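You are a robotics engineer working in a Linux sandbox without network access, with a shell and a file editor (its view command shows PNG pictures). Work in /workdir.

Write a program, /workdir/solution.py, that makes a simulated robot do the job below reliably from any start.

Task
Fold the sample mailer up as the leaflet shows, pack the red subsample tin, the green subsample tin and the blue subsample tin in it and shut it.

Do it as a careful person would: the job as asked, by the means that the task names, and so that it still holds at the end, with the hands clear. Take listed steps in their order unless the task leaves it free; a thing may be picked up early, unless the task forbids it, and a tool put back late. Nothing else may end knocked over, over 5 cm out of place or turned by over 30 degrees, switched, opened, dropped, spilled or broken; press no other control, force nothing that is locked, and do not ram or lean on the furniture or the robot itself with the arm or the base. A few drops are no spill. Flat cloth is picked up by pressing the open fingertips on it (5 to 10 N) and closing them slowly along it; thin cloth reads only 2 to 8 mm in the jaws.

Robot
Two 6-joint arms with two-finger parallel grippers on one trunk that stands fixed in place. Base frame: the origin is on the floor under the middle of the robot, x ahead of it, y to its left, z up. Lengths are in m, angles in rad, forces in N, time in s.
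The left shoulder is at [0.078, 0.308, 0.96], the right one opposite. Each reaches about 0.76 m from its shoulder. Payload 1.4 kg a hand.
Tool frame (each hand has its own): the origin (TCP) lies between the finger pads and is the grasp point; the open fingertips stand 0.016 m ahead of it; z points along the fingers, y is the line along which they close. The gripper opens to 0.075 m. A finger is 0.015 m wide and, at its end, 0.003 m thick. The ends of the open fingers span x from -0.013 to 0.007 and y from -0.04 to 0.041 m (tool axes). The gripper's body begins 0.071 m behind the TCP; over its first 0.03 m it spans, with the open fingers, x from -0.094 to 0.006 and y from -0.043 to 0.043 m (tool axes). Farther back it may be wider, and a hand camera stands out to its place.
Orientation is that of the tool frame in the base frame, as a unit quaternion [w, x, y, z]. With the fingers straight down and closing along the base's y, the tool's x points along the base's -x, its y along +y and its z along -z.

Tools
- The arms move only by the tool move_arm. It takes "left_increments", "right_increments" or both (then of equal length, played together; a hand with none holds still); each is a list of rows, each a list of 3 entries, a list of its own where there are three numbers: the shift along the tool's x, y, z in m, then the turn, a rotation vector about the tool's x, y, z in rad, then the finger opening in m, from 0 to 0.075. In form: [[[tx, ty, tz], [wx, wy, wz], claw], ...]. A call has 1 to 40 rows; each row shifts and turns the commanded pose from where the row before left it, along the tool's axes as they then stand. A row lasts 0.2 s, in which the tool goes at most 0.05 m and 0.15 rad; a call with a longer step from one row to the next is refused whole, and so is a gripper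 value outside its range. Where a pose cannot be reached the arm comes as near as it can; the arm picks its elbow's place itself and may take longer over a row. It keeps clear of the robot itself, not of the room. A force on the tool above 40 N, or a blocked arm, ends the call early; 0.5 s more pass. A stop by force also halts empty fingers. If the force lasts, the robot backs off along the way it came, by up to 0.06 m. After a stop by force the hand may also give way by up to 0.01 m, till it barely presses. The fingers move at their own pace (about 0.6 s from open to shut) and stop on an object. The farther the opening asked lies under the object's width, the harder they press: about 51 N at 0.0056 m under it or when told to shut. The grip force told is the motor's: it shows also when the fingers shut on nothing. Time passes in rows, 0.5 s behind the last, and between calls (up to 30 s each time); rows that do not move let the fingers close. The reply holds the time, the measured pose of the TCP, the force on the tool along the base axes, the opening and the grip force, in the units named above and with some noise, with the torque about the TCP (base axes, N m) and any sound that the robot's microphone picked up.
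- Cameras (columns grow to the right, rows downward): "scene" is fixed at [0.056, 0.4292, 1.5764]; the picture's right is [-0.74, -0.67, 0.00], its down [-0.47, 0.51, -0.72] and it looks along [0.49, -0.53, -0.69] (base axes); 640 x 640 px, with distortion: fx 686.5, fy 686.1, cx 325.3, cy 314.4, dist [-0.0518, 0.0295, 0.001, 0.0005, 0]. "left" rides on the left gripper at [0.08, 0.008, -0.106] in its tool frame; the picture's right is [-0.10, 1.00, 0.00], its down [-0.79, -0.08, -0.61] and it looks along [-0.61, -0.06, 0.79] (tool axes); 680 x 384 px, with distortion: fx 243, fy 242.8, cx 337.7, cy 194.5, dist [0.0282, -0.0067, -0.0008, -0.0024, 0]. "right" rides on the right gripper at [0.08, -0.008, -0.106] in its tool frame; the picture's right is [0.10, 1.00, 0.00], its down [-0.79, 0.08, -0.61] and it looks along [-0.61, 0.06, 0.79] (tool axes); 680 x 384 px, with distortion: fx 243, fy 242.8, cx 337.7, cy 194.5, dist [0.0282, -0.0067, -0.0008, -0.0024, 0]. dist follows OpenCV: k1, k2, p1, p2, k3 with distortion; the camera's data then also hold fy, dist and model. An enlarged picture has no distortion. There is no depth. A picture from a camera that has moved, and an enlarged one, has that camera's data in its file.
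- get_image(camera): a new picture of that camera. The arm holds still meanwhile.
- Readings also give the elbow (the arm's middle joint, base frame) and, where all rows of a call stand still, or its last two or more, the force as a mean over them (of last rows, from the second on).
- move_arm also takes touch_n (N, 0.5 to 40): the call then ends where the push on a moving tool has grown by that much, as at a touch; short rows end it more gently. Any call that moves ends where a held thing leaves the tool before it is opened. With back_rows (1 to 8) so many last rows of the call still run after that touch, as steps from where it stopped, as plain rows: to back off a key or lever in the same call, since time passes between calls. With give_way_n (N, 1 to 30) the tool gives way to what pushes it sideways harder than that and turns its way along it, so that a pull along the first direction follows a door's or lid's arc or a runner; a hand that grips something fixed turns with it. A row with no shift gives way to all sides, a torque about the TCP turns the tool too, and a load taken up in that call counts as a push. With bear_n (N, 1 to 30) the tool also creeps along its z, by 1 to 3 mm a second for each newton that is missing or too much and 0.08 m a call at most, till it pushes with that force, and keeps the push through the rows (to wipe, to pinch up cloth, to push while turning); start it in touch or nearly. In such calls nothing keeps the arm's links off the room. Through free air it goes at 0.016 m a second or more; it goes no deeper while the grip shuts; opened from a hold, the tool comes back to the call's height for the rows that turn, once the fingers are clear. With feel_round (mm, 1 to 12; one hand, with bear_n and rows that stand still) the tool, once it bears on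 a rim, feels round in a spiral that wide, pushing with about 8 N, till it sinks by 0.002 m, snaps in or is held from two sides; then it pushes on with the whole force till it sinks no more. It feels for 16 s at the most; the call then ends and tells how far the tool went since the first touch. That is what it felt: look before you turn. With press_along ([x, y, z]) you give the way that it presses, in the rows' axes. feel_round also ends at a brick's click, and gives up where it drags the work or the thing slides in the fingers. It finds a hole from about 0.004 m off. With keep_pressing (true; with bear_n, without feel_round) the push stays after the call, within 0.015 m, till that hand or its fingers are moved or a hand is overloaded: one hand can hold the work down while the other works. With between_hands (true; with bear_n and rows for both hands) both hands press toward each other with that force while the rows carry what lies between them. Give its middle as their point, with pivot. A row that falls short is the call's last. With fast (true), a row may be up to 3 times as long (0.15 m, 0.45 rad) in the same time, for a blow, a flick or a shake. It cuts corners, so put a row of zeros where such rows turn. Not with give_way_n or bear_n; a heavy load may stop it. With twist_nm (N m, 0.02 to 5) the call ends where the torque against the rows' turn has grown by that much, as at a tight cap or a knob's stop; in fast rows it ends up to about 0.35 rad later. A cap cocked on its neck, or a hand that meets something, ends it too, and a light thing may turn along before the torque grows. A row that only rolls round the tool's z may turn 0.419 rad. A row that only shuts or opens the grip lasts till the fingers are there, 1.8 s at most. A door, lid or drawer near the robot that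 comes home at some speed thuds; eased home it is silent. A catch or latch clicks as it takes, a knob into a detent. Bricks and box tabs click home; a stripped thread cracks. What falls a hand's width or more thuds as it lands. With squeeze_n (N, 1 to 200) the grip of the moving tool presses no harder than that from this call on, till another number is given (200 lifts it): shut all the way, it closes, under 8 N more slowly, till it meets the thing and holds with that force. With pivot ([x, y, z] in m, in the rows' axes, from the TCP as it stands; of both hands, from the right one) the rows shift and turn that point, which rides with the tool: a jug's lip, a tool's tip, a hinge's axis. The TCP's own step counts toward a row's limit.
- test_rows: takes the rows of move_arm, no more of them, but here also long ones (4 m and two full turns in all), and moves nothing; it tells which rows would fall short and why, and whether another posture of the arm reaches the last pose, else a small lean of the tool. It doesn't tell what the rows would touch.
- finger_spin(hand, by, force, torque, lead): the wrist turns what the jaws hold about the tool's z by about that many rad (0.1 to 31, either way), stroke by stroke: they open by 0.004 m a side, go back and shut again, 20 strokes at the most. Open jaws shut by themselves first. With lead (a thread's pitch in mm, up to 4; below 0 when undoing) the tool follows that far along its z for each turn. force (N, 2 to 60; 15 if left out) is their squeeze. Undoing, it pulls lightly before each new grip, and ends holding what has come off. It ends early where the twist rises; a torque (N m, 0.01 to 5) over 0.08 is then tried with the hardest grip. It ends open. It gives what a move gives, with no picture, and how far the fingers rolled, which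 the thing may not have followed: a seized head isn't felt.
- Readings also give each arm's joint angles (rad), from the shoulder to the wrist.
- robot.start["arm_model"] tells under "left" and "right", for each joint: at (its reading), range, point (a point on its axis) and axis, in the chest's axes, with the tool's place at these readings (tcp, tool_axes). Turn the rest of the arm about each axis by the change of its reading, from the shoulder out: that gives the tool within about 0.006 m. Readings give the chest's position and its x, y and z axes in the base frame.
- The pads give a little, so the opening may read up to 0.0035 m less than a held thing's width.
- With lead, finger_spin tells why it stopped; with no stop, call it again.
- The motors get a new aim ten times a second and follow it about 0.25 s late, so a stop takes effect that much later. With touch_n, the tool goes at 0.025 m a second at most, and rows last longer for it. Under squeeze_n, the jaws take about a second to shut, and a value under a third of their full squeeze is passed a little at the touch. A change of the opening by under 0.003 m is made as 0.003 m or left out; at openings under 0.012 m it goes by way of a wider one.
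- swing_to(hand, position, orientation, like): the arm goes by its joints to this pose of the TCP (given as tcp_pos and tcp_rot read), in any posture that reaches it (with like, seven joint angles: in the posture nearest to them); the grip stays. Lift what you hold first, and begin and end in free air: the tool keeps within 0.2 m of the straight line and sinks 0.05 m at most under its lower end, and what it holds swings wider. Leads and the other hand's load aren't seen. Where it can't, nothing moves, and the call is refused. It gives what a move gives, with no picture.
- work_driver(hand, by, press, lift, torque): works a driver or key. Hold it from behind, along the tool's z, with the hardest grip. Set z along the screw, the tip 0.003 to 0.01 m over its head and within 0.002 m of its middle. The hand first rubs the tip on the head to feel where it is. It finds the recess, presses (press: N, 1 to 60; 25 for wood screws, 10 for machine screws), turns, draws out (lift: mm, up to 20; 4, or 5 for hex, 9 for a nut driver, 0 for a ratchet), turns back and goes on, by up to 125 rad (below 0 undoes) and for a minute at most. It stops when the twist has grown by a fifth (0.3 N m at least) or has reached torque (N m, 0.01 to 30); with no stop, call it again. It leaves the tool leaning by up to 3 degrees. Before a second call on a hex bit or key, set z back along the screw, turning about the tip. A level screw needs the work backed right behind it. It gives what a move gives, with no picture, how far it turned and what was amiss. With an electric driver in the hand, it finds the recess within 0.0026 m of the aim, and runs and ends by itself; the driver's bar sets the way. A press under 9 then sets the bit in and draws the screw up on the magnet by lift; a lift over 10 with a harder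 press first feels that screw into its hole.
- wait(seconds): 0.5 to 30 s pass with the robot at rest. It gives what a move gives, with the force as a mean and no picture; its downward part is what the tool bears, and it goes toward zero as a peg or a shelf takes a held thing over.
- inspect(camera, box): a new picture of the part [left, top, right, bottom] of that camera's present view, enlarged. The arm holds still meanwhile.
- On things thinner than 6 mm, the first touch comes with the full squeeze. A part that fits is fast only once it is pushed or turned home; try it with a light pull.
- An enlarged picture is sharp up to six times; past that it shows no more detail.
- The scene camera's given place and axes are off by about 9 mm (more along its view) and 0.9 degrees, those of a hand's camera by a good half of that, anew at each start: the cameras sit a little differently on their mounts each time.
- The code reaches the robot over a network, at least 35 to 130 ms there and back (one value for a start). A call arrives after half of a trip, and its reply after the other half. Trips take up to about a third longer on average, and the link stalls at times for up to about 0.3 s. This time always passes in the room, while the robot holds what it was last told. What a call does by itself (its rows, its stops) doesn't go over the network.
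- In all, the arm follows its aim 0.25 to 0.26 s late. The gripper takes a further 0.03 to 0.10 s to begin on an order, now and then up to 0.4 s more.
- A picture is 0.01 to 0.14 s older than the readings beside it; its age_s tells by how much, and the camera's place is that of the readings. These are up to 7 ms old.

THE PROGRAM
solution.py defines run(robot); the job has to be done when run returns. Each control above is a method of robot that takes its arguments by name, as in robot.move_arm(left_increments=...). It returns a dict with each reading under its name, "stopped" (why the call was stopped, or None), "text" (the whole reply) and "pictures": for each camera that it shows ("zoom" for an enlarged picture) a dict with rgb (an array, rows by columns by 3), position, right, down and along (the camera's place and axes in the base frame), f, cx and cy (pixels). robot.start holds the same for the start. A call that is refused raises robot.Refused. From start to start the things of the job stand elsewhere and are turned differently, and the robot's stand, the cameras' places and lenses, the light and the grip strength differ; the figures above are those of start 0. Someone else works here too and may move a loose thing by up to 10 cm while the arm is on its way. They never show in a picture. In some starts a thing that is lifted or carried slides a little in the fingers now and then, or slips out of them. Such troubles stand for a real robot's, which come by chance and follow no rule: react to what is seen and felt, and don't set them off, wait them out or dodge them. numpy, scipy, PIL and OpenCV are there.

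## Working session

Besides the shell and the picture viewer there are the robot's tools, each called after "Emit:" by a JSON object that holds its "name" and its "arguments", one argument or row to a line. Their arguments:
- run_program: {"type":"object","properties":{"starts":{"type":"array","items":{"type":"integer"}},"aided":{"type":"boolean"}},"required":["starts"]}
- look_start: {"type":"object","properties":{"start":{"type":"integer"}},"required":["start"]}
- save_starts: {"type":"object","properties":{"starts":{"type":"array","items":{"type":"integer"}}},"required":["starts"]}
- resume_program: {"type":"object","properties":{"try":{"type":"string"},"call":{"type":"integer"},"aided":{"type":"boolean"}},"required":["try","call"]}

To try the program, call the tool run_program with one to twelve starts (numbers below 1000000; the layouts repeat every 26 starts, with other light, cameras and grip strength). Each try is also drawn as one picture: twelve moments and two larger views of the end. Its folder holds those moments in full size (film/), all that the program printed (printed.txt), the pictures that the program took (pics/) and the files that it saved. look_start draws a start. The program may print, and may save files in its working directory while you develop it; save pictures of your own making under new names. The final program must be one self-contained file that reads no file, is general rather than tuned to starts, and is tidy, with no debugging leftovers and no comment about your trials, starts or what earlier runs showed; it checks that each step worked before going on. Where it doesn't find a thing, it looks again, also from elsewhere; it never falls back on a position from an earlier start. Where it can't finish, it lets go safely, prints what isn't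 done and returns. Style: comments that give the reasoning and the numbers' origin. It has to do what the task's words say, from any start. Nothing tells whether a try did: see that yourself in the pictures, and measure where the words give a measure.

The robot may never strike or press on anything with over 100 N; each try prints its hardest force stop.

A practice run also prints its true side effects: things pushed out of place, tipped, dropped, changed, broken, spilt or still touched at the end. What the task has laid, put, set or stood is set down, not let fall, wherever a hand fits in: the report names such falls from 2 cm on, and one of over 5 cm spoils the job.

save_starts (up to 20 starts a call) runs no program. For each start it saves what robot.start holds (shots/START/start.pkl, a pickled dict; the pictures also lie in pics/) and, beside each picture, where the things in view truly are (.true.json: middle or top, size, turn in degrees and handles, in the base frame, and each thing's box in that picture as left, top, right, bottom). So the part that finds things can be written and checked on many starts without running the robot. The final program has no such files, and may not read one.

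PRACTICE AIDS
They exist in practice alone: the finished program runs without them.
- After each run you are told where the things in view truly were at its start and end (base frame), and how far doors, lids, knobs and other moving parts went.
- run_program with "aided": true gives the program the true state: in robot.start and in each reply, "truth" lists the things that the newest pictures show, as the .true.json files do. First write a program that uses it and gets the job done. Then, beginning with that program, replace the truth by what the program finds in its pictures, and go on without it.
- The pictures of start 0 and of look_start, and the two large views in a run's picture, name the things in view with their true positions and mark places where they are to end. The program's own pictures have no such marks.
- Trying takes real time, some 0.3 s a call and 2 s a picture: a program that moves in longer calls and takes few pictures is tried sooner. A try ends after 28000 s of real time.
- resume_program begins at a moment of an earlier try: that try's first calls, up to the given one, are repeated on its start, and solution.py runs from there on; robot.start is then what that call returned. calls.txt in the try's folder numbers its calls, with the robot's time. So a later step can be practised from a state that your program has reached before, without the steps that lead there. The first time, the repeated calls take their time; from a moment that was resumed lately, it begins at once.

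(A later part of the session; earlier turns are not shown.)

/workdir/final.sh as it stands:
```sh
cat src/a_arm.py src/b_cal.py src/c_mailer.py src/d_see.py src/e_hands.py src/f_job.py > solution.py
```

Emit:
{"name": "resume_program", "arguments": {
  "try": "162_start417",
  "call": 203,
  "aided": true
}}

```text
start 417: the program ran to its end; ended at 493 s after 69 calls; force stops 0; side effects: none; picture: runs/164_start417/film.png
truly, at the start (base frame, m): sample mailer middle [0.463, 0.139, 0.741], turned -122.0 degrees; subsample tin middle [0.721, 0.241, 0.749], turned -27.0 degrees; sample mailer inside top [0.466, 0.137, 0.743], turned -122.0 degrees; subsample tin middle [0.544, 0.466, 0.749], turned 164.0 degrees; subsample tin middle [0.571, -0.214, 0.749], turned 26.0 degrees; sample mailer right inner wall middle [0.364, -0.019, 0.741], turned to -0.0 degrees (shut 90.0, open 0.0); sample mailer left front ear middle [0.455, 0.277, 0.741], turned to -0.0 degrees (shut 90.0, open 0.0); sample mailer right wall top middle [0.381, 0.008, 0.741], turned to -0.0 degrees (shut 90.0, open 0.0); sample mailer right front ear middle [0.336, 0.086, 0.741], turned to -0.0 degrees (shut 90.0, open 0.0); sample mailer right outer wall middle [0.398, 0.035, 0.741], turned to -0.0 degrees (shut 90.0, open 0.0); sample mailer front wall middle [0.395, 0.182, 0.741], turned to 0.0 degrees (shut 90.0, open 0.0); sample mailer left outer wall middle [0.528, 0.243, 0.741], turned to -0.0 degrees (shut 90.0, open 0.0); sample mailer left wall top middle [0.545, 0.271, 0.741], turned to -0.0 degrees (shut 90.0, open 0.0); sample mailer left inner wall middle [0.562, 0.297, 0.741], turned to -0.0 degrees (shut 90.0, open 0.0); sample mailer right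 back ear middle [0.47, 0.002, 0.741], turned to 0.0 degrees (shut 90.0, open 0.0); sample mailer left back ear middle [0.59, 0.193, 0.741], turned to 0.0 degrees (shut 90.0, open 0.0)
truly, at the end (base frame, m): sample mailer middle [0.414, -0.018, 0.741], turned -95.0 degrees; subsample tin middle [0.623, 0.356, 0.749], turned -17.0 degrees; sample mailer inside top [0.418, -0.018, 0.743], turned -95.0 degrees; subsample tin middle [0.544, 0.466, 0.749], turned 164.0 degrees; subsample tin middle [0.553, -0.287, 0.749], turned 18.0 degrees; sample mailer left lid wing middle [0.468, 0.081, 0.85], turned to 0.4 degrees (shut 90.0, open 0.0); sample mailer right lid wing middle [0.451, -0.124, 0.85], turned to -3.0 degrees (shut 90.0, open 0.0); sample mailer left inner wall middle [0.43, 0.167, 0.748], turned to 13.4 degrees (shut 90.0, open 0.0); sample mailer right inner wall middle [0.398, -0.202, 0.749], turned to 13.1 degrees (shut 90.0, open 0.0); sample mailer left front ear middle [0.355, 0.1, 0.762], turned to 0.1 degrees (shut 90.0, open 0.0); sample mailer left wall top middle [0.428, 0.137, 0.742], turned to 0.0 degrees (shut 90.0, open 0.0); sample mailer right wall top middle [0.4, -0.172, 0.742], turned to 0.2 degrees (shut 90.0, open 0.0); sample mailer left outer wall middle [0.425, 0.104, 0.742], turned to 0.0 degrees (shut 90.0, open 0.0); sample mailer right front ear middle [0.335, -0.123, 0.762], turned to 0.1 degrees (shut 90.0, open 0.0); sample mailer right outer wall middle [0.403, -0.14, 0.742], turned to 0.7 degrees (shut 90.0, open 0.0); sample mailer left back ear middle [0.488, 0.083, 0.77], turned to -39.9 degrees (shut 90.0, open 0.0)
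truly, parts that move: sample mailer right inner wall turns from 90 (shut) to 0 (open) degrees: -0 at the start, -0 to 37.7 on the way, 13.1 at the end; sample mailer left front ear turns from 90 (shut) to 0 (open) degrees: -0 at the start, -0 to 0.1 on the way, 0.1 at the end; sample mailer right wall top turns from 90 (shut) to 0 (open) degrees: -0 at the start, -0.6 to 2.5 on the way, 0.2 at the end; sample mailer right front ear turns from 90 (shut) to 0 (open) degrees: -0 at the start, -0 to 0.1 on the way, 0.1 at the end; sample mailer right outer wall turns from 90 (shut) to 0 (open) degrees: -0 at the start, -0.1 to 2 on the way, 0.7 at the end; sample mailer front wall turns from 90 (shut) to 0 (open) degrees: 0 at the start, 0 to 107.5 on the way, 49.3 at the end; sample mailer left outer wall turns from 90 (shut) to 0 (open) degrees: -0 at the start, -0.2 to 3.6 on the way, 0 at the end; sample mailer left wall top turns from 90 (shut) to 0 (open) degrees: -0 at the start, -0.9 to 1.7 on the way, 0 at the end
```

Emit:
{"name": "resume_program", "arguments": {
  "try": "162_start404",
  "call": 142,
  "aided": true
}}

```text
start 404: the program ran to its end; ended at 500 s after 142 calls; force stops 0; side effects: none; picture: runs/165_start404/film.png
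truly, at the start (base frame, m): sample mailer middle [0.415, -0.036, 0.741], turned -94.0 degrees; subsample tin middle [0.647, 0.247, 0.749], turned -32.0 degrees; sample mailer inside top [0.419, -0.037, 0.743], turned -94.0 degrees; subsample tin middle [0.669, 0.095, 0.749], turned 157.0 degrees; subsample tin middle [0.541, -0.316, 0.749], turned -140.0 degrees; sample mailer left inner wall middle [0.428, 0.15, 0.741], turned to -0.0 degrees (shut 90.0, open 0.0); sample mailer left wall top middle [0.426, 0.118, 0.741], turned to -0.0 degrees (shut 90.0, open 0.0); sample mailer left front ear middle [0.344, 0.081, 0.741], turned to -0.0 degrees (shut 90.0, open 0.0); sample mailer left outer wall middle [0.423, 0.086, 0.741], turned to -0.0 degrees (shut 90.0, open 0.0); sample mailer right front ear middle [0.329, -0.143, 0.741], turned to -0.0 degrees (shut 90.0, open 0.0); sample mailer front wall middle [0.335, -0.031, 0.741], turned to -0.0 degrees (shut 90.0, open 0.0); sample mailer right outer wall middle [0.407, -0.158, 0.741], turned to -0.0 degrees (shut 90.0, open 0.0); sample mailer left back ear middle [0.502, 0.071, 0.741], turned to 0.0 degrees (shut 90.0, open 0.0); sample mailer right wall top middle [0.405, -0.191, 0.741], turned to -0.0 degrees (shut 90.0, open 0.0); sample mailer right inner wall middle [0.402, -0.222, 0.741], turned to -0.0 degrees (shut 90.0, open 0.0); sample mailer right back ear middle [0.486, -0.154, 0.741], turned to 0.0 degrees (shut 90.0, open 0.0)
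truly, at the end (base frame, m): sample mailer middle [0.405, -0.031, 0.741], turned -93.0 degrees; subsample tin middle [0.647, 0.247, 0.749], turned -32.0 degrees; sample mailer inside top [0.409, -0.031, 0.743], turned -93.0 degrees; subsample tin middle [0.593, 0.176, 0.749], turned 161.0 degrees; subsample tin middle [0.541, -0.316, 0.749], turned -140.0 degrees; sample mailer right lid wing middle [0.445, -0.136, 0.85], turned to -5.3 degrees (shut 90.0, open 0.0); sample mailer left lid wing middle [0.454, 0.07, 0.849], turned to 0.5 degrees (shut 90.0, open 0.0); sample mailer right inner wall middle [0.395, -0.216, 0.748], turned to 12.7 degrees (shut 90.0, open 0.0); sample mailer left inner wall middle [0.416, 0.155, 0.749], turned to 13.1 degrees (shut 90.0, open 0.0); sample mailer left front ear middle [0.341, 0.085, 0.761], turned to 0.0 degrees (shut 90.0, open 0.0); sample mailer right wall top middle [0.397, -0.185, 0.742], turned to -0.7 degrees (shut 90.0, open 0.0); sample mailer left wall top middle [0.414, 0.124, 0.742], turned to 0.1 degrees (shut 90.0, open 0.0); sample mailer right front ear middle [0.329, -0.139, 0.761], turned to 0.0 degrees (shut 90.0, open 0.0); sample mailer right outer wall middle [0.399, -0.153, 0.742], turned to 0.2 degrees (shut 90.0, open 0.0); sample mailer left outer wall middle [0.412, 0.092, 0.742], turned to 0.3 degrees (shut 90.0, open 0.0); sample mailer right back ear middle [0.462, -0.142, 0.77], turned to -37.6 degrees (shut 90.0, open 0.0)
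truly, parts that move: sample mailer left inner wall turns from 90 (shut) to 0 (open) degrees: -0 at the start, -0 to 37.9 on the way, 13.1 at the end; sample mailer left wall top turns from 90 (shut) to 0 (open) degrees: -0 at the start, -0.9 to 2.4 on the way, 0.1 at the end; sample mailer left front ear turns from 90 (shut) to 0 (open) degrees: -0 at the start, -0 to -0 on the way, 0 at the end; sample mailer left outer wall turns from 90 (shut) to 0 (open) degrees: -0 at the start, -0.1 to 2.8 on the way, 0.3 at the end; sample mailer right front ear turns from 90 (shut) to 0 (open) degrees: -0 at the start, -0 to -0 on the way, 0 at the end; sample mailer front wall turns from 90 (shut) to 0 (open) degrees: -0 at the start, -0 to 103.3 on the way, 45.7 at the end; sample mailer right outer wall turns from 90 (shut) to 0 (open) degrees: -0 at the start, -0.1 to 1.7 on the way, 0.2 at the end; sample mailer left back ear turns from 90 (shut) to 0 (open) degrees: 0 at the start, -71.9 to 0.3 on the way, -37.5 at the end
```

```bash
cd /workdir && for d in runs/16[3-5]_*; do echo "== $d"; grep -v "swing" $d/log.txt | cut -c1-150 | head -30; done
```

```text
== runs/163_start409
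238 slide the blank back
   246 M-3,-12,-1 fw=8 bw=31 row=2 lfe=2 lwt=-3   
246 raise the front wall
   269 M-1,-10,1 fw=51   
269 raise the back wall
   274 M-1,-10,1    
   300 M-9,-27,7 bw=136 rlw=-12   
   314 M-10,-16,5 bw=94 rbe=-41 rlw=-1 lbe=-41   
DONE
MB 142 calls 314 pics 10 time 540 real 102
== runs/164_start417
203 slide the blank back
   211 M-7,-12,-1 fw=10 bw=33 row=1 low=0   
211 raise the front wall
   233 M-6,-11,-1 fw=50   
233 raise the back wall
   238 M-6,-11,-1    
   258 M-11,-21,3 bw=136 rlw=-13 lbe=-2   
   272 M-15,-13,1 bw=92 rbe=-42 rlw=-3 lbe=-40   
DONE
MB 140 calls 272 pics 10 time 492 real 99
== runs/165_start404
142 crease the back wall
   dragged [-0.095, 0, 0]
   183 M-8,-98,-4 fw=89 bw=0 row=6 bw!32 fw!7 !1,-7 t32 ag0.73 
183 slide the blank back
   191 M-5,-14,0 fw=15 bw=-1 rfe=10 lfe=8 lfe!0 rfe!0 fw!7 t8  
191 crease the back wall
   229 M-1,-20,1 fw=8 bw=36 rfe=2 lfe=2   
229 raise the front wall
   248 M2,-15,5 fw=46   
248 raise the back wall
   254 M1,-15,5    
   270 M-2,-16,5 bw=135 l=6 row=1 rlw=-18   
   284 M-2,-11,3 bw=95 l=-1 rbe=-39 rlw=-5 lbe=-38   
DONE
MB 142 calls 284 pics 14 time 500 real 181
```

```bash
cd /workdir && grep -B3 -A2 "FAR" runs/1[45]*_start*/log.txt | grep -v swing | grep "FAR\|TROUBLE" | cut -c1-210 | sed 's/out of reach, approached as far as the arm can//' | head -30; python3 - <<'E'
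import re
L=[l.split() for l in open('/workdir/runs/160_start416/calls.txt')]
print([ (l[0],l[1]) for l in L if 'swing' in l[3]])
E
sh final.sh; awk 'length>120{print FILENAME": "FNR}' solution.py; diff old/final_160.py solution.py
```

```text
runs/141_start120/log.txt:  FAR 622 right hand  row 1 (row 1: the arm can't take that pose from this posture; short by 0.0 m and 0.052 rad)
runs/141_start77/log.txt:  FAR 554 left hand  row 1 (row 1: the arm can't take that pose from this posture; short by 0.0 m and 0.07 rad)
runs/148_start138/log.txt:  FAR 570 left hand  row 1 (row 1: the arm can't take that pose from this posture; short by 0.0 m and 0.07 rad)
[('392', '711.7'), ('393', '712.5'), ('461', '825.2'), ('462', '826.0'), ('524', '955.6'), ('525', '956.4')]
1417c1417
<     def slide(self, goal):
---
>     def slide(self, goal, spots=PRESS_SPOTS, expected=()):
1442c1442
<             ways = [[aims for aims in (way(hand, spot, share) for spot in PRESS_SPOTS) if can_go(hand, aims)]
---
>             ways = [[aims for aims in (way(hand, spot, share) for spot in spots) if can_go(hand, aims)]
1458c1458
<         self.look()
---
>         self.look(expected)
2183a2184,2189
>     def slide_back(self):
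>         """Slide the half-creased blank home by its side walls, or by its back ears if those overhang the table."""
>         if self.holder:
>             self.lift_holder(self.arms[self.holder].aim.but(push=(0, 0, 0)).shifted(0.06 * UP))
>         self.slide(self.flat_home, mirrored([(122, 0), (122, 38), (113, 78)]), {"front": 10, "back": 20})
> 
2485a2492,2496
>         def in_place():
>             # Creasing may drag the blank. Nearer than 0.366 m, a hand under its front wall meets the robot's shelf.
>             raised = past("back", 60)() or past("back", 20)() and past("front", 40)()
>             return raised or self.at_home(4) and self.mailer.centre[0] > max(0.366, self.edge + 0.02)
> 
2498c2509,2510
<             [step("crease the front wall", past("front", 4), self.pry_front),
---
>             [step("slide the blank back", in_place, self.slide_back),
>              step("crease the front wall", past("front", 4), self.pry_front),
2522c2534
<             if self.edge is not None and self.mailer.centre[0] < self.edge + 0.015:
---
>             if not what.startswith(("find", "slide")) and self.mailer.centre[0] < self.edge + 0.015:
```

Emit:
{"name": "run_program", "arguments": {
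  "starts": [424,425,426,427,428,429,430,431,432,433,434,438]
}}

```text
start 424: the program ran to its end; ended at 1380 s after 781 calls; force stops 0; side effects: none; picture: runs/166_start424/film.png
truly, at the start (base frame, m): sample mailer middle [0.482, -0.108, 0.741], turned -122.0 degrees; subsample tin middle [0.461, 0.19, 0.749], turned -142.0 degrees; sample mailer inside top [0.485, -0.11, 0.743], turned -122.0 degrees; subsample tin middle [0.533, 0.153, 0.749], turned 112.0 degrees; subsample tin middle [0.44, -0.338, 0.749], turned 103.0 degrees; sample mailer right front ear middle [0.355, -0.162, 0.741], turned to -0.0 degrees (shut 90.0, open 0.0); sample mailer right outer wall middle [0.417, -0.212, 0.741], turned to -0.0 degrees (shut 90.0, open 0.0); sample mailer right wall top middle [0.399, -0.24, 0.741], turned to -0.0 degrees (shut 90.0, open 0.0); sample mailer right inner wall middle [0.383, -0.266, 0.741], turned to -0.0 degrees (shut 90.0, open 0.0); sample mailer front wall middle [0.414, -0.066, 0.741], turned to 0.0 degrees (shut 90.0, open 0.0); sample mailer right back ear middle [0.489, -0.246, 0.741], turned to 0.0 degrees (shut 90.0, open 0.0); sample mailer left front ear middle [0.474, 0.029, 0.741], turned to -0.0 degrees (shut 90.0, open 0.0); sample mailer back wall middle [0.55, -0.151, 0.741], turned to -0.0 degrees (shut 90.0, open 0.0); sample mailer right lid wing middle [0.562, -0.281, 0.741], turned to 0.0 degrees (shut 90.0, open 0.0); sample mailer left outer wall middle [0.547, -0.005, 0.741], turned to -0.0 degrees (shut 90.0, open 0.0); sample mailer lid middle [0.617, -0.193, 0.741], turned to -0.0 degrees (shut 90.0, open 0.0)
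truly, at the end (base frame, m): sample mailer middle [0.423, -0.034, 0.741], turned -96.0 degrees; subsample tin middle [0.418, -0.034, 0.752], turned 144.0 degrees; sample mailer inside top [0.427, -0.034, 0.743], turned -96.0 degrees; subsample tin middle [0.421, 0.013, 0.752], turned 37.0 degrees; subsample tin middle [0.42, -0.084, 0.752], turned -167.0 degrees; sample mailer right wall top middle [0.414, -0.124, 0.799], turned to 93.9 degrees (shut 90.0, open 0.0); sample mailer left wall top middle [0.432, 0.056, 0.799], turned to 94.0 degrees (shut 90.0, open 0.0); sample mailer right outer wall middle [0.413, -0.127, 0.771], turned to 89.5 degrees (shut 90.0, open 0.0); sample mailer right front ear middle [0.384, -0.121, 0.769], turned to 89.4 degrees (shut 90.0, open 0.0); sample mailer right inner wall middle [0.414, -0.12, 0.771], turned to 85.4 degrees (shut 90.0, open 0.0); sample mailer right lid wing middle [0.416, -0.113, 0.776], turned to 96.7 degrees (shut 90.0, open 0.0); sample mailer left front ear middle [0.402, 0.059, 0.769], turned to 89.4 degrees (shut 90.0, open 0.0); sample mailer left outer wall middle [0.432, 0.059, 0.771], turned to 89.5 degrees (shut 90.0, open 0.0); sample mailer left inner wall middle [0.431, 0.052, 0.771], turned to 85.2 degrees (shut 90.0, open 0.0); sample mailer left lid wing middle [0.432, 0.046, 0.776], turned to 95.8 degrees (shut 90.0, open 0.0); sample mailer lid middle [0.423, -0.034, 0.797], turned to 91.4 degrees (shut 90.0, open 0.0)
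truly, parts that move: sample mailer right front ear turns from 90 (shut) to 0 (open) degrees: -0 at the start, -0 to 138.7 on the way, 89.4 at the end; sample mailer right outer wall turns from 90 (shut) to 0 (open) degrees: -0 at the start, -0.1 to 90.5 on the way, 89.5 at the end; sample mailer right wall top turns from 90 (shut) to 0 (open) degrees: -0 at the start, -0.8 to 94.9 on the way, 93.9 at the end; sample mailer right inner wall turns from 90 (shut) to 0 (open) degrees: -0 at the start, -0 to 111 on the way, 85.4 at the end; sample mailer front wall turns from 90 (shut) to 0 (open) degrees: 0 at the start, 0 to 97 on the way, 89.2 at the end; sample mailer right back ear turns from 90 (shut) to 0 (open) degrees: 0 at the start, -73.2 to 136.1 on the way, 89.5 at the end; sample mailer left front ear turns from 90 (shut) to 0 (open) degrees: -0 at the start, -0 to 135.9 on the way, 89.4 at the end; sample mailer back wall turns from 90 (shut) to 0 (open) degrees: -0 at the start, -0.1 to 161 on the way, 91.2 at the end
The mailer is folded, packed and shut.

start 425: the program ran to its end; ended at 1369 s after 793 calls; force stops 0; side effects: none; picture: runs/166_start425/film.png
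truly, at the start (base frame, m): sample mailer middle [0.477, -0.241, 0.741], turned 59.0 degrees; subsample tin middle [0.621, 0.099, 0.749], turned 81.0 degrees; sample mailer inside top [0.474, -0.239, 0.743], turned 59.0 degrees; subsample tin middle [0.444, 0.213, 0.749], turned -40.0 degrees; subsample tin middle [0.562, -0.471, 0.749], turned -156.0 degrees; sample mailer left lid wing middle [0.287, -0.248, 0.741], turned to 0.0 degrees (shut 90.0, open 0.0); sample mailer left back ear middle [0.352, -0.297, 0.741], turned to 0.0 degrees (shut 90.0, open 0.0); sample mailer lid middle [0.341, -0.159, 0.741], turned to -0.0 degrees (shut 90.0, open 0.0); sample mailer back wall middle [0.408, -0.2, 0.741], turned to -0.0 degrees (shut 90.0, open 0.0); sample mailer tuck flap middle [0.276, -0.121, 0.741], turned to -0.0 degrees (shut 90.0, open 0.0); sample mailer left outer wall middle [0.414, -0.346, 0.741], turned to -0.0 degrees (shut 90.0, open 0.0); sample mailer left wall top middle [0.398, -0.374, 0.741], turned to 0.0 degrees (shut 90.0, open 0.0); sample mailer right lid wing middle [0.393, -0.071, 0.741], turned to 0.0 degrees (shut 90.0, open 0.0); sample mailer left inner wall middle [0.382, -0.401, 0.741], turned to 0.0 degrees (shut 90.0, open 0.0); sample mailer right back ear middle [0.467, -0.104, 0.741], turned to 0.0 degrees (shut 90.0, open 0.0); sample mailer left front ear middle [0.487, -0.378, 0.741], turned to -0.0 degrees (shut 90.0, open 0.0)
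truly, at the end (base frame, m): sample mailer middle [0.413, -0.033, 0.741], turned -95.0 degrees; subsample tin middle [0.41, -0.035, 0.752], turned 5.0 degrees; sample mailer inside top [0.417, -0.034, 0.743], turned -95.0 degrees; subsample tin middle [0.419, 0.011, 0.752], turned -122.0 degrees; subsample tin middle [0.404, -0.086, 0.752], turned -55.0 degrees; sample mailer right wall top middle [0.405, -0.123, 0.799], turned to 93.7 degrees (shut 90.0, open 0.0); sample mailer left wall top middle [0.421, 0.057, 0.799], turned to 93.5 degrees (shut 90.0, open 0.0); sample mailer right outer wall middle [0.404, -0.126, 0.771], turned to 89.5 degrees (shut 90.0, open 0.0); sample mailer right front ear middle [0.375, -0.12, 0.769], turned to 89.4 degrees (shut 90.0, open 0.0); sample mailer left front ear middle [0.391, 0.059, 0.769], turned to 89.4 degrees (shut 90.0, open 0.0); sample mailer right inner wall middle [0.405, -0.119, 0.771], turned to 85.6 degrees (shut 90.0, open 0.0); sample mailer right lid wing middle [0.407, -0.114, 0.776], turned to 94.0 degrees (shut 90.0, open 0.0); sample mailer left outer wall middle [0.421, 0.06, 0.771], turned to 89.5 degrees (shut 90.0, open 0.0); sample mailer left inner wall middle [0.42, 0.053, 0.771], turned to 85.8 degrees (shut 90.0, open 0.0); sample mailer left lid wing middle [0.421, 0.047, 0.776], turned to 93.9 degrees (shut 90.0, open 0.0); sample mailer lid middle [0.413, -0.033, 0.797], turned to 91.5 degrees (shut 90.0, open 0.0)
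truly, parts that move: sample mailer left lid wing turns from 90 (shut) to 0 (open) degrees: 0 at the start, -0.1 to 160 on the way, 93.9 at the end; sample mailer left back ear turns from 90 (shut) to 0 (open) degrees: 0 at the start, -72.3 to 141.4 on the way, 89.5 at the end; sample mailer lid turns from 90 (shut) to 0 (open) degrees: -0 at the start, -45.4 to 91.5 on the way, 91.5 at the end; sample mailer back wall turns from 90 (shut) to 0 (open) degrees: -0 at the start, -0.1 to 160.7 on the way, 91.2 at the end; sample mailer tuck flap turns from 90 (shut) to 0 (open) degrees: -0 at the start, -0 to 123.1 on the way, 88.1 at the end; sample mailer left outer wall turns from 90 (shut) to 0 (open) degrees: -0 at the start, -0.1 to 90.5 on the way, 89.5 at the end; sample mailer left wall top turns from 90 (shut) to 0 (open) degrees: 0 at the start, -0.7 to 95 on the way, 93.5 at the end; sample mailer right lid wing turns from 90 (shut) to 0 (open) degrees: 0 at the start, -22.8 to 161.2 on the way, 94 at the end
The mailer is folded, packed and shut.

start 426: the program ran to its end; ended at 1355 s after 764 calls; force stops 0; side effects: none; picture: runs/166_start426/film.png
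truly, at the start (base frame, m): sample mailer middle [0.46, -0.147, 0.741], turned -7.0 degrees; subsample tin middle [0.387, 0.285, 0.749], turned 127.0 degrees; sample mailer inside top [0.461, -0.143, 0.743], turned -7.0 degrees; subsample tin middle [0.677, 0.117, 0.749], turned -16.0 degrees; subsample tin middle [0.585, -0.324, 0.749], turned 100.0 degrees; sample mailer left front ear middle [0.339, -0.211, 0.741], turned to -0.0 degrees (shut 90.0, open 0.0); sample mailer left outer wall middle [0.339, -0.132, 0.741], turned to -0.0 degrees (shut 90.0, open 0.0); sample mailer left wall top middle [0.307, -0.128, 0.741], turned to -0.0 degrees (shut 90.0, open 0.0); sample mailer left inner wall middle [0.276, -0.124, 0.741], turned to -0.0 degrees (shut 90.0, open 0.0); sample mailer front wall middle [0.45, -0.227, 0.741], turned to 0.0 degrees (shut 90.0, open 0.0); sample mailer left back ear middle [0.359, -0.055, 0.741], turned to 0.0 degrees (shut 90.0, open 0.0); sample mailer back wall middle [0.471, -0.067, 0.741], turned to -0.0 degrees (shut 90.0, open 0.0); sample mailer left lid wing middle [0.378, 0.024, 0.741], turned to 0.0 degrees (shut 90.0, open 0.0); sample mailer right front ear middle [0.562, -0.24, 0.741], turned to -0.0 degrees (shut 90.0, open 0.0); sample mailer right outer wall middle [0.582, -0.163, 0.741], turned to -0.0 degrees (shut 90.0, open 0.0); sample mailer lid middle [0.481, 0.011, 0.741], turned to -0.0 degrees (shut 90.0, open 0.0)
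truly, at the end (base frame, m): sample mailer middle [0.417, -0.04, 0.741], turned -96.0 degrees; subsample tin middle [0.415, -0.039, 0.752], turned 35.0 degrees; sample mailer inside top [0.421, -0.04, 0.743], turned -96.0 degrees; subsample tin middle [0.421, 0.009, 0.752], turned -93.0 degrees; subsample tin middle [0.407, -0.089, 0.752], turned -176.0 degrees; sample mailer right wall top middle [0.408, -0.13, 0.799], turned to 93.9 degrees (shut 90.0, open 0.0); sample mailer right outer wall middle [0.407, -0.133, 0.771], turned to 89.5 degrees (shut 90.0, open 0.0); sample mailer left wall top middle [0.426, 0.05, 0.799], turned to 93.8 degrees (shut 90.0, open 0.0); sample mailer right front ear middle [0.378, -0.126, 0.769], turned to 89.4 degrees (shut 90.0, open 0.0); sample mailer right inner wall middle [0.408, -0.126, 0.771], turned to 85.4 degrees (shut 90.0, open 0.0); sample mailer right lid wing middle [0.41, -0.12, 0.776], turned to 95.1 degrees (shut 90.0, open 0.0); sample mailer left front ear middle [0.397, 0.053, 0.769], turned to 89.4 degrees (shut 90.0, open 0.0); sample mailer left outer wall middle [0.427, 0.053, 0.771], turned to 89.5 degrees (shut 90.0, open 0.0); sample mailer left inner wall middle [0.426, 0.046, 0.771], turned to 85.5 degrees (shut 90.0, open 0.0); sample mailer left lid wing middle [0.426, 0.039, 0.776], turned to 96.9 degrees (shut 90.0, open 0.0); sample mailer lid middle [0.417, -0.04, 0.797], turned to 91.5 degrees (shut 90.0, open 0.0)
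truly, parts that move: sample mailer left front ear turns from 90 (shut) to 0 (open) degrees: -0 at the start, -0 to 137.6 on the way, 89.4 at the end; sample mailer left outer wall turns from 90 (shut) to 0 (open) degrees: -0 at the start, -0.1 to 90.5 on the way, 89.5 at the end; sample mailer left wall top turns from 90 (shut) to 0 (open) degrees: -0 at the start, -0.9 to 95.1 on the way, 93.8 at the end; sample mailer left inner wall turns from 90 (shut) to 0 (open) degrees: -0 at the start, -0 to 111.1 on the way, 85.5 at the end; sample mailer front wall turns from 90 (shut) to 0 (open) degrees: 0 at the start, 0 to 103.6 on the way, 89.3 at the end; sample mailer left back ear turns from 90 (shut) to 0 (open) degrees: 0 at the start, -69.7 to 134.7 on the way, 89.5 at the end; sample mailer back wall turns from 90 (shut) to 0 (open) degrees: -0 at the start, -0 to 159.9 on the way, 91.2 at the end; sample mailer left lid wing turns from 90 (shut) to 0 (open) degrees: 0 at the start, 0 to 164.9 on the way, 96.9 at the end
The mailer is folded, packed and shut.

start 427: the program ran to its end; ended at 1301 s after 732 calls; force stops 0; side effects: none; picture: runs/166_start427/film.png
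truly, at the start (base frame, m): sample mailer middle [0.445, -0.053, 0.741], turned -104.0 degrees; subsample tin middle [0.421, 0.299, 0.749], turned 26.0 degrees; sample mailer inside top [0.448, -0.054, 0.743], turned -104.0 degrees; subsample tin middle [0.592, 0.284, 0.749], turned -141.0 degrees; subsample tin middle [0.525, -0.369, 0.749], turned 44.0 degrees; sample mailer right front ear middle [0.341, -0.144, 0.741], turned to -0.0 degrees (shut 90.0, open 0.0); sample mailer front wall middle [0.367, -0.035, 0.741], turned to 0.0 degrees (shut 90.0, open 0.0); sample mailer right outer wall middle [0.416, -0.173, 0.741], turned to -0.0 degrees (shut 90.0, open 0.0); sample mailer right wall top middle [0.408, -0.204, 0.741], turned to -0.0 degrees (shut 90.0, open 0.0); sample mailer right inner wall middle [0.401, -0.235, 0.741], turned to -0.0 degrees (shut 90.0, open 0.0); sample mailer right back ear middle [0.495, -0.181, 0.741], turned to 0.0 degrees (shut 90.0, open 0.0); sample mailer left front ear middle [0.394, 0.074, 0.741], turned to -0.0 degrees (shut 90.0, open 0.0); sample mailer back wall middle [0.523, -0.072, 0.741], turned to -0.0 degrees (shut 90.0, open 0.0); sample mailer left outer wall middle [0.473, 0.066, 0.741], turned to -0.0 degrees (shut 90.0, open 0.0); sample mailer right lid wing middle [0.576, -0.191, 0.741], turned to 0.0 degrees (shut 90.0, open 0.0); sample mailer left wall top middle [0.481, 0.097, 0.741], turned to -0.0 degrees (shut 90.0, open 0.0)
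truly, at the end (base frame, m): sample mailer middle [0.424, -0.031, 0.741], turned -96.0 degrees; subsample tin middle [0.423, -0.028, 0.752], turned -68.0 degrees; sample mailer inside top [0.428, -0.031, 0.743], turned -96.0 degrees; subsample tin middle [0.428, 0.022, 0.752], turned 126.0 degrees; subsample tin middle [0.42, -0.079, 0.752], turned 137.0 degrees; sample mailer right wall top middle [0.414, -0.121, 0.799], turned to 93.6 degrees (shut 90.0, open 0.0); sample mailer left wall top middle [0.433, 0.059, 0.799], turned to 93.8 degrees (shut 90.0, open 0.0); sample mailer right front ear middle [0.385, -0.117, 0.769], turned to 89.4 degrees (shut 90.0, open 0.0); sample mailer right outer wall middle [0.414, -0.124, 0.771], turned to 89.5 degrees (shut 90.0, open 0.0); sample mailer left front ear middle [0.404, 0.062, 0.769], turned to 89.4 degrees (shut 90.0, open 0.0); sample mailer right inner wall middle [0.414, -0.117, 0.771], turned to 85.7 degrees (shut 90.0, open 0.0); sample mailer right lid wing middle [0.416, -0.11, 0.776], turned to 95.7 degrees (shut 90.0, open 0.0); sample mailer left outer wall middle [0.434, 0.062, 0.771], turned to 89.5 degrees (shut 90.0, open 0.0); sample mailer left inner wall middle [0.433, 0.055, 0.771], turned to 85.5 degrees (shut 90.0, open 0.0); sample mailer left lid wing middle [0.433, 0.048, 0.776], turned to 96.4 degrees (shut 90.0, open 0.0); sample mailer lid middle [0.424, -0.031, 0.797], turned to 91.5 degrees (shut 90.0, open 0.0)
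truly, parts that move: sample mailer right front ear turns from 90 (shut) to 0 (open) degrees: -0 at the start, -0 to 137.4 on the way, 89.4 at the end; sample mailer front wall turns from 90 (shut) to 0 (open) degrees: 0 at the start, 0 to 100.8 on the way, 89.3 at the end; sample mailer right outer wall turns from 90 (shut) to 0 (open) degrees: -0 at the start, -0.1 to 90.4 on the way, 89.5 at the end; sample mailer right wall top turns from 90 (shut) to 0 (open) degrees: -0 at the start, -0.7 to 94.9 on the way, 93.6 at the end; sample mailer right inner wall turns from 90 (shut) to 0 (open) degrees: -0 at the start, -0 to 111.5 on the way, 85.7 at the end; sample mailer right back ear turns from 90 (shut) to 0 (open) degrees: 0 at the start, -73.1 to 137.6 on the way, 89.5 at the end; sample mailer left front ear turns from 90 (shut) to 0 (open) degrees: -0 at the start, -0 to 134.6 on the way, 89.4 at the end; sample mailer back wall turns from 90 (shut) to 0 (open) degrees: -0 at the start, -0.1 to 161 on the way, 91.2 at the end
The mailer is folded, packed and shut.

start 428: the program ran to its end; ended at 1386 s after 750 calls; force stops 0; side effects: none; picture: runs/166_start428/film.png
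truly, at the start (base frame, m): sample mailer middle [0.393, -0.122, 0.741], turned -122.0 degrees; subsample tin middle [0.372, 0.135, 0.749], turned -176.0 degrees; sample mailer inside top [0.396, -0.124, 0.743], turned -122.0 degrees; subsample tin middle [0.575, 0.235, 0.749], turned 168.0 degrees; subsample tin middle [0.297, -0.367, 0.749], turned -157.0 degrees; sample mailer right front ear middle [0.266, -0.176, 0.741], turned to -0.0 degrees (shut 90.0, open 0.0); sample mailer right outer wall middle [0.328, -0.226, 0.741], turned to -0.0 degrees (shut 90.0, open 0.0); sample mailer right wall top middle [0.311, -0.254, 0.741], turned to -0.0 degrees (shut 90.0, open 0.0); sample mailer right inner wall middle [0.295, -0.281, 0.741], turned to -0.0 degrees (shut 90.0, open 0.0); sample mailer front wall middle [0.325, -0.08, 0.741], turned to 0.0 degrees (shut 90.0, open 0.0); sample mailer left front ear middle [0.385, 0.015, 0.741], turned to -0.0 degrees (shut 90.0, open 0.0); sample mailer right back ear middle [0.401, -0.259, 0.741], turned to 0.0 degrees (shut 90.0, open 0.0); sample mailer back wall middle [0.461, -0.165, 0.741], turned to -0.0 degrees (shut 90.0, open 0.0); sample mailer left outer wall middle [0.457, -0.018, 0.741], turned to -0.0 degrees (shut 90.0, open 0.0); sample mailer left wall top middle [0.474, 0.01, 0.741], turned to -0.0 degrees (shut 90.0, open 0.0); sample mailer right lid wing middle [0.474, -0.294, 0.741], turned to 0.0 degrees (shut 90.0, open 0.0)
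truly, at the end (base frame, m): sample mailer middle [0.418, -0.039, 0.741], turned -95.0 degrees; subsample tin middle [0.418, -0.038, 0.752], turned 117.0 degrees; sample mailer inside top [0.422, -0.039, 0.743], turned -95.0 degrees; subsample tin middle [0.419, 0.01, 0.752], turned 79.0 degrees; subsample tin middle [0.411, -0.087, 0.752], turned -46.0 degrees; sample mailer right wall top middle [0.411, -0.129, 0.799], turned to 93.4 degrees (shut 90.0, open 0.0); sample mailer left wall top middle [0.426, 0.051, 0.799], turned to 93.7 degrees (shut 90.0, open 0.0); sample mailer right front ear middle [0.381, -0.126, 0.769], turned to 89.4 degrees (shut 90.0, open 0.0); sample mailer right outer wall middle [0.41, -0.132, 0.771], turned to 89.5 degrees (shut 90.0, open 0.0); sample mailer right inner wall middle [0.411, -0.125, 0.771], turned to 85.9 degrees (shut 90.0, open 0.0); sample mailer right lid wing middle [0.412, -0.119, 0.776], turned to 93.9 degrees (shut 90.0, open 0.0); sample mailer left front ear middle [0.397, 0.053, 0.769], turned to 89.4 degrees (shut 90.0, open 0.0); sample mailer left outer wall middle [0.427, 0.054, 0.771], turned to 89.5 degrees (shut 90.0, open 0.0); sample mailer left inner wall middle [0.426, 0.047, 0.771], turned to 85.6 degrees (shut 90.0, open 0.0); sample mailer left lid wing middle [0.426, 0.041, 0.776], turned to 94.1 degrees (shut 90.0, open 0.0); sample mailer lid middle [0.419, -0.039, 0.797], turned to 91.5 degrees (shut 90.0, open 0.0)
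truly, parts that move: sample mailer right front ear turns from 90 (shut) to 0 (open) degrees: -0 at the start, -0 to 140 on the way, 89.4 at the end; sample mailer right outer wall turns from 90 (shut) to 0 (open) degrees: -0 at the start, -0.1 to 90.4 on the way, 89.5 at the end; sample mailer right wall top turns from 90 (shut) to 0 (open) degrees: -0 at the start, -0.9 to 94.8 on the way, 93.4 at the end; sample mailer right inner wall turns from 90 (shut) to 0 (open) degrees: -0 at the start, -0 to 111 on the way, 85.9 at the end; sample mailer front wall turns from 90 (shut) to 0 (open) degrees: 0 at the start, 0 to 105.9 on the way, 89.3 at the end; sample mailer left front ear turns from 90 (shut) to 0 (open) degrees: -0 at the start, -0 to 137.6 on the way, 89.4 at the end; sample mailer right back ear turns from 90 (shut) to 0 (open) degrees: 0 at the start, -71.9 to 137.6 on the way, 89.4 at the end; sample mailer back wall turns from 90 (shut) to 0 (open) degrees: -0 at the start, -0 to 160.6 on the way, 91.2 at the end
Could not pack the blue tin yet: the blue tin is not where it was.
The mailer is folded, packed and shut.

start 429: the program ran to its end; ended at 1372 s after 770 calls; force stops 0; side effects: none; picture: runs/166_start429/film.png
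truly, at the start (base frame, m): sample mailer middle [0.375, -0.171, 0.741], turned -136.0 degrees; subsample tin middle [0.294, 0.106, 0.749], turned -40.0 degrees; sample mailer inside top [0.378, -0.174, 0.743], turned -136.0 degrees; subsample tin middle [0.541, 0.161, 0.749], turned 125.0 degrees; subsample tin middle [0.544, -0.459, 0.749], turned 126.0 degrees; sample mailer right outer wall middle [0.286, -0.255, 0.741], turned to -0.0 degrees (shut 90.0, open 0.0); sample mailer right wall top middle [0.263, -0.278, 0.741], turned to -0.0 degrees (shut 90.0, open 0.0); sample mailer right back ear middle [0.348, -0.306, 0.741], turned to 0.0 degrees (shut 90.0, open 0.0); sample mailer right front ear middle [0.239, -0.191, 0.741], turned to -0.0 degrees (shut 90.0, open 0.0); sample mailer right inner wall middle [0.24, -0.299, 0.741], turned to -0.0 degrees (shut 90.0, open 0.0); sample mailer back wall middle [0.431, -0.229, 0.741], turned to -0.0 degrees (shut 90.0, open 0.0); sample mailer front wall middle [0.32, -0.113, 0.741], turned to 0.0 degrees (shut 90.0, open 0.0); sample mailer left front ear middle [0.402, -0.036, 0.741], turned to -0.0 degrees (shut 90.0, open 0.0); sample mailer right lid wing middle [0.411, -0.357, 0.741], turned to 0.0 degrees (shut 90.0, open 0.0); sample mailer lid middle [0.485, -0.286, 0.741], turned to -0.0 degrees (shut 90.0, open 0.0); sample mailer left outer wall middle [0.464, -0.086, 0.741], turned to -0.0 degrees (shut 90.0, open 0.0)
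truly, at the end (base frame, m): sample mailer middle [0.412, -0.033, 0.741], turned -95.0 degrees; subsample tin middle [0.414, -0.033, 0.752], turned -96.0 degrees; sample mailer inside top [0.416, -0.034, 0.743], turned -95.0 degrees; subsample tin middle [0.415, 0.017, 0.752], turned 49.0 degrees; subsample tin middle [0.405, -0.08, 0.752], turned -134.0 degrees; sample mailer right wall top middle [0.405, -0.123, 0.799], turned to 93.4 degrees (shut 90.0, open 0.0); sample mailer left wall top middle [0.42, 0.057, 0.799], turned to 93.6 degrees (shut 90.0, open 0.0); sample mailer right front ear middle [0.375, -0.12, 0.769], turned to 89.4 degrees (shut 90.0, open 0.0); sample mailer right outer wall middle [0.404, -0.126, 0.771], turned to 89.5 degrees (shut 90.0, open 0.0); sample mailer right inner wall middle [0.405, -0.119, 0.771], turned to 85.9 degrees (shut 90.0, open 0.0); sample mailer right lid wing middle [0.406, -0.113, 0.776], turned to 94.2 degrees (shut 90.0, open 0.0); sample mailer left front ear middle [0.391, 0.059, 0.769], turned to 89.4 degrees (shut 90.0, open 0.0); sample mailer left outer wall middle [0.421, 0.06, 0.771], turned to 89.5 degrees (shut 90.0, open 0.0); sample mailer left inner wall middle [0.42, 0.053, 0.771], turned to 85.6 degrees (shut 90.0, open 0.0); sample mailer left lid wing middle [0.421, 0.047, 0.776], turned to 94.1 degrees (shut 90.0, open 0.0); sample mailer lid middle [0.413, -0.033, 0.797], turned to 91.5 degrees (shut 90.0, open 0.0)
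truly, parts that move: sample mailer right outer wall turns from 90 (shut) to 0 (open) degrees: -0 at the start, -0.2 to 90.4 on the way, 89.5 at the end; sample mailer right wall top turns from 90 (shut) to 0 (open) degrees: -0 at the start, -0.8 to 94.8 on the way, 93.4 at the end; sample mailer right back ear turns from 90 (shut) to 0 (open) degrees: 0 at the start, -60.4 to 133.5 on the way, 89.5 at the end; sample mailer right front ear turns from 90 (shut) to 0 (open) degrees: -0 at the start, -0 to 137.6 on the way, 89.4 at the end; sample mailer right inner wall turns from 90 (shut) to 0 (open) degrees: -0 at the start, -0 to 111.5 on the way, 85.9 at the end; sample mailer back wall turns from 90 (shut) to 0 (open) degrees: -0 at the start, -0.1 to 157.3 on the way, 91.2 at the end; sample mailer front wall turns from 90 (shut) to 0 (open) degrees: 0 at the start, 0 to 108.1 on the way, 89.3 at the end; sample mailer left front ear turns from 90 (shut) to 0 (open) degrees: -0 at the start, -0.1 to 136.4 on the way, 89.4 at the end
Could not fold the right back ear in yet: stopped in row 22 (left hand): the arm was blocked (arm near the robot's body); the commanded pose is now the measured one.
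The mailer is folded, packed and shut.

start 430: the program ran to its end; ended at 1319 s after 777 calls; force stops 0; side effects: none; picture: runs/166_start430/film.png
truly, at the start (base frame, m): sample mailer middle [0.415, -0.036, 0.741], turned -94.0 degrees; subsample tin middle [0.647, 0.247, 0.749], turned -32.0 degrees; sample mailer inside top [0.419, -0.037, 0.743], turned -94.0 degrees; subsample tin middle [0.669, 0.095, 0.749], turned 157.0 degrees; subsample tin middle [0.541, -0.316, 0.749], turned -140.0 degrees; sample mailer right front ear middle [0.329, -0.143, 0.741], turned to -0.0 degrees (shut 90.0, open 0.0); sample mailer right outer wall middle [0.407, -0.158, 0.741], turned to -0.0 degrees (shut 90.0, open 0.0); sample mailer right wall top middle [0.405, -0.191, 0.741], turned to -0.0 degrees (shut 90.0, open 0.0); sample mailer right inner wall middle [0.402, -0.222, 0.741], turned to -0.0 degrees (shut 90.0, open 0.0); sample mailer front wall middle [0.335, -0.031, 0.741], turned to -0.0 degrees (shut 90.0, open 0.0); sample mailer right back ear middle [0.486, -0.154, 0.741], turned to 0.0 degrees (shut 90.0, open 0.0); sample mailer left front ear middle [0.344, 0.081, 0.741], turned to -0.0 degrees (shut 90.0, open 0.0); sample mailer left inner wall middle [0.428, 0.15, 0.741], turned to -0.0 degrees (shut 90.0, open 0.0); sample mailer left wall top middle [0.426, 0.118, 0.741], turned to -0.0 degrees (shut 90.0, open 0.0); sample mailer back wall middle [0.496, -0.042, 0.741], turned to -0.0 degrees (shut 90.0, open 0.0); sample mailer left outer wall middle [0.423, 0.086, 0.741], turned to -0.0 degrees (shut 90.0, open 0.0)
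truly, at the end (base frame, m): sample mailer middle [0.412, -0.037, 0.741], turned -97.0 degrees; subsample tin middle [0.41, -0.037, 0.752], turned -123.0 degrees; sample mailer inside top [0.416, -0.037, 0.743], turned -97.0 degrees; subsample tin middle [0.417, 0.009, 0.752], turned 79.0 degrees; subsample tin middle [0.405, -0.087, 0.752], turned -54.0 degrees; sample mailer right wall top middle [0.402, -0.126, 0.799], turned to 93.7 degrees (shut 90.0, open 0.0); sample mailer left wall top middle [0.423, 0.053, 0.799], turned to 93.8 degrees (shut 90.0, open 0.0); sample mailer right outer wall middle [0.402, -0.13, 0.771], turned to 89.5 degrees (shut 90.0, open 0.0); sample mailer right front ear middle [0.373, -0.123, 0.769], turned to 89.4 degrees (shut 90.0, open 0.0); sample mailer left front ear middle [0.394, 0.056, 0.769], turned to 89.4 degrees (shut 90.0, open 0.0); sample mailer right inner wall middle [0.402, -0.122, 0.771], turned to 85.6 degrees (shut 90.0, open 0.0); sample mailer right lid wing middle [0.404, -0.117, 0.776], turned to 94.4 degrees (shut 90.0, open 0.0); sample mailer left outer wall middle [0.423, 0.056, 0.771], turned to 89.5 degrees (shut 90.0, open 0.0); sample mailer left inner wall middle [0.422, 0.049, 0.771], turned to 85.5 degrees (shut 90.0, open 0.0); sample mailer left lid wing middle [0.423, 0.043, 0.776], turned to 95.0 degrees (shut 90.0, open 0.0); sample mailer lid middle [0.413, -0.037, 0.797], turned to 91.5 degrees (shut 90.0, open 0.0)
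truly, parts that move: sample mailer right front ear turns from 90 (shut) to 0 (open) degrees: -0 at the start, -0 to 137.7 on the way, 89.4 at the end; sample mailer right outer wall turns from 90 (shut) to 0 (open) degrees: -0 at the start, -0.1 to 90.5 on the way, 89.5 at the end; sample mailer right wall top turns from 90 (shut) to 0 (open) degrees: -0 at the start, -0.8 to 94.9 on the way, 93.7 at the end; sample mailer right inner wall turns from 90 (shut) to 0 (open) degrees: -0 at the start, -0 to 110.8 on the way, 85.6 at the end; sample mailer front wall turns from 90 (shut) to 0 (open) degrees: -0 at the start, -0 to 104.7 on the way, 89.3 at the end; sample mailer right back ear turns from 90 (shut) to 0 (open) degrees: 0 at the start, -72.4 to 137.2 on the way, 89.4 at the end; sample mailer left front ear turns from 90 (shut) to 0 (open) degrees: -0 at the start, -0 to 133.6 on the way, 89.4 at the end; sample mailer left inner wall turns from 90 (shut) to 0 (open) degrees: -0 at the start, -0 to 111.2 on the way, 85.5 at the end
The mailer is folded, packed and shut.

start 431: the program ran to its end; ended at 1295 s after 760 calls; force stops 0; side effects: none; picture: runs/166_start431/film.png
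truly, at the start (base frame, m): sample mailer middle [0.427, -0.042, 0.741], turned -97.0 degrees; subsample tin middle [0.498, 0.216, 0.749], turned -120.0 degrees; sample mailer inside top [0.431, -0.042, 0.743], turned -97.0 degrees; subsample tin middle [0.609, 0.157, 0.749], turned -179.0 degrees; subsample tin middle [0.563, -0.313, 0.749], turned -100.0 degrees; sample mailer left front ear middle [0.361, 0.079, 0.741], turned to -0.0 degrees (shut 90.0, open 0.0); sample mailer left wall top middle [0.445, 0.112, 0.741], turned to -0.0 degrees (shut 90.0, open 0.0); sample mailer left outer wall middle [0.441, 0.08, 0.741], turned to -0.0 degrees (shut 90.0, open 0.0); sample mailer left inner wall middle [0.448, 0.144, 0.741], turned to -0.0 degrees (shut 90.0, open 0.0); sample mailer right front ear middle [0.336, -0.144, 0.741], turned to -0.0 degrees (shut 90.0, open 0.0); sample mailer front wall middle [0.347, -0.032, 0.741], turned to 0.0 degrees (shut 90.0, open 0.0); sample mailer right outer wall middle [0.413, -0.163, 0.741], turned to -0.0 degrees (shut 90.0, open 0.0); sample mailer right wall top middle [0.409, -0.195, 0.741], turned to -0.0 degrees (shut 90.0, open 0.0); sample mailer right inner wall middle [0.406, -0.227, 0.741], turned to -0.0 degrees (shut 90.0, open 0.0); sample mailer left back ear middle [0.518, 0.061, 0.741], turned to 0.0 degrees (shut 90.0, open 0.0); sample mailer right back ear middle [0.493, -0.162, 0.741], turned to 0.0 degrees (shut 90.0, open 0.0)
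truly, at the end (base frame, m): sample mailer middle [0.411, -0.03, 0.741], turned -95.0 degrees; subsample tin middle [0.407, -0.031, 0.752], turned 158.0 degrees; sample mailer inside top [0.415, -0.03, 0.743], turned -95.0 degrees; subsample tin middle [0.409, 0.016, 0.752], turned 101.0 degrees; subsample tin middle [0.407, -0.081, 0.752], turned -15.0 degrees; sample mailer right wall top middle [0.403, -0.12, 0.799], turned to 93.0 degrees (shut 90.0, open 0.0); sample mailer left wall top middle [0.42, 0.06, 0.799], turned to 93.4 degrees (shut 90.0, open 0.0); sample mailer left front ear middle [0.39, 0.062, 0.769], turned to 89.4 degrees (shut 90.0, open 0.0); sample mailer right outer wall middle [0.402, -0.123, 0.771], turned to 89.5 degrees (shut 90.0, open 0.0); sample mailer right front ear middle [0.373, -0.117, 0.769], turned to 89.4 degrees (shut 90.0, open 0.0); sample mailer left outer wall middle [0.42, 0.063, 0.771], turned to 89.5 degrees (shut 90.0, open 0.0); sample mailer right inner wall middle [0.403, -0.116, 0.771], turned to 86.2 degrees (shut 90.0, open 0.0); sample mailer right lid wing middle [0.405, -0.11, 0.776], turned to 95.6 degrees (shut 90.0, open 0.0); sample mailer left inner wall middle [0.419, 0.056, 0.771], turned to 85.8 degrees (shut 90.0, open 0.0); sample mailer left lid wing middle [0.42, 0.05, 0.776], turned to 94.0 degrees (shut 90.0, open 0.0); sample mailer lid middle [0.412, -0.03, 0.797], turned to 91.5 degrees (shut 90.0, open 0.0)
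truly, parts that move: sample mailer left front ear turns from 90 (shut) to 0 (open) degrees: -0 at the start, -0 to 140.5 on the way, 89.4 at the end; sample mailer left wall top turns from 90 (shut) to 0 (open) degrees: -0 at the start, -1 to 95 on the way, 93.4 at the end; sample mailer left outer wall turns from 90 (shut) to 0 (open) degrees: -0 at the start, -0.1 to 90.5 on the way, 89.5 at the end; sample mailer left inner wall turns from 90 (shut) to 0 (open) degrees: -0 at the start, -0 to 108.9 on the way, 85.8 at the end; sample mailer right front ear turns from 90 (shut) to 0 (open) degrees: -0 at the start, -0 to 136.9 on the way, 89.4 at the end; sample mailer front wall turns from 90 (shut) to 0 (open) degrees: 0 at the start, 0 to 106.6 on the way, 89.3 at the end; sample mailer right outer wall turns from 90 (shut) to 0 (open) degrees: -0 at the start, -0.2 to 90.4 on the way, 89.5 at the end; sample mailer right wall top turns from 90 (shut) to 0 (open) degrees: -0 at the start, -0.9 to 94.8 on the way, 93 at the end
The mailer is folded, packed and shut.

start 432: the program ran to its end; ended at 1509 s after 824 calls; force stops 0; side effects: none; picture: runs/166_start432/film.png
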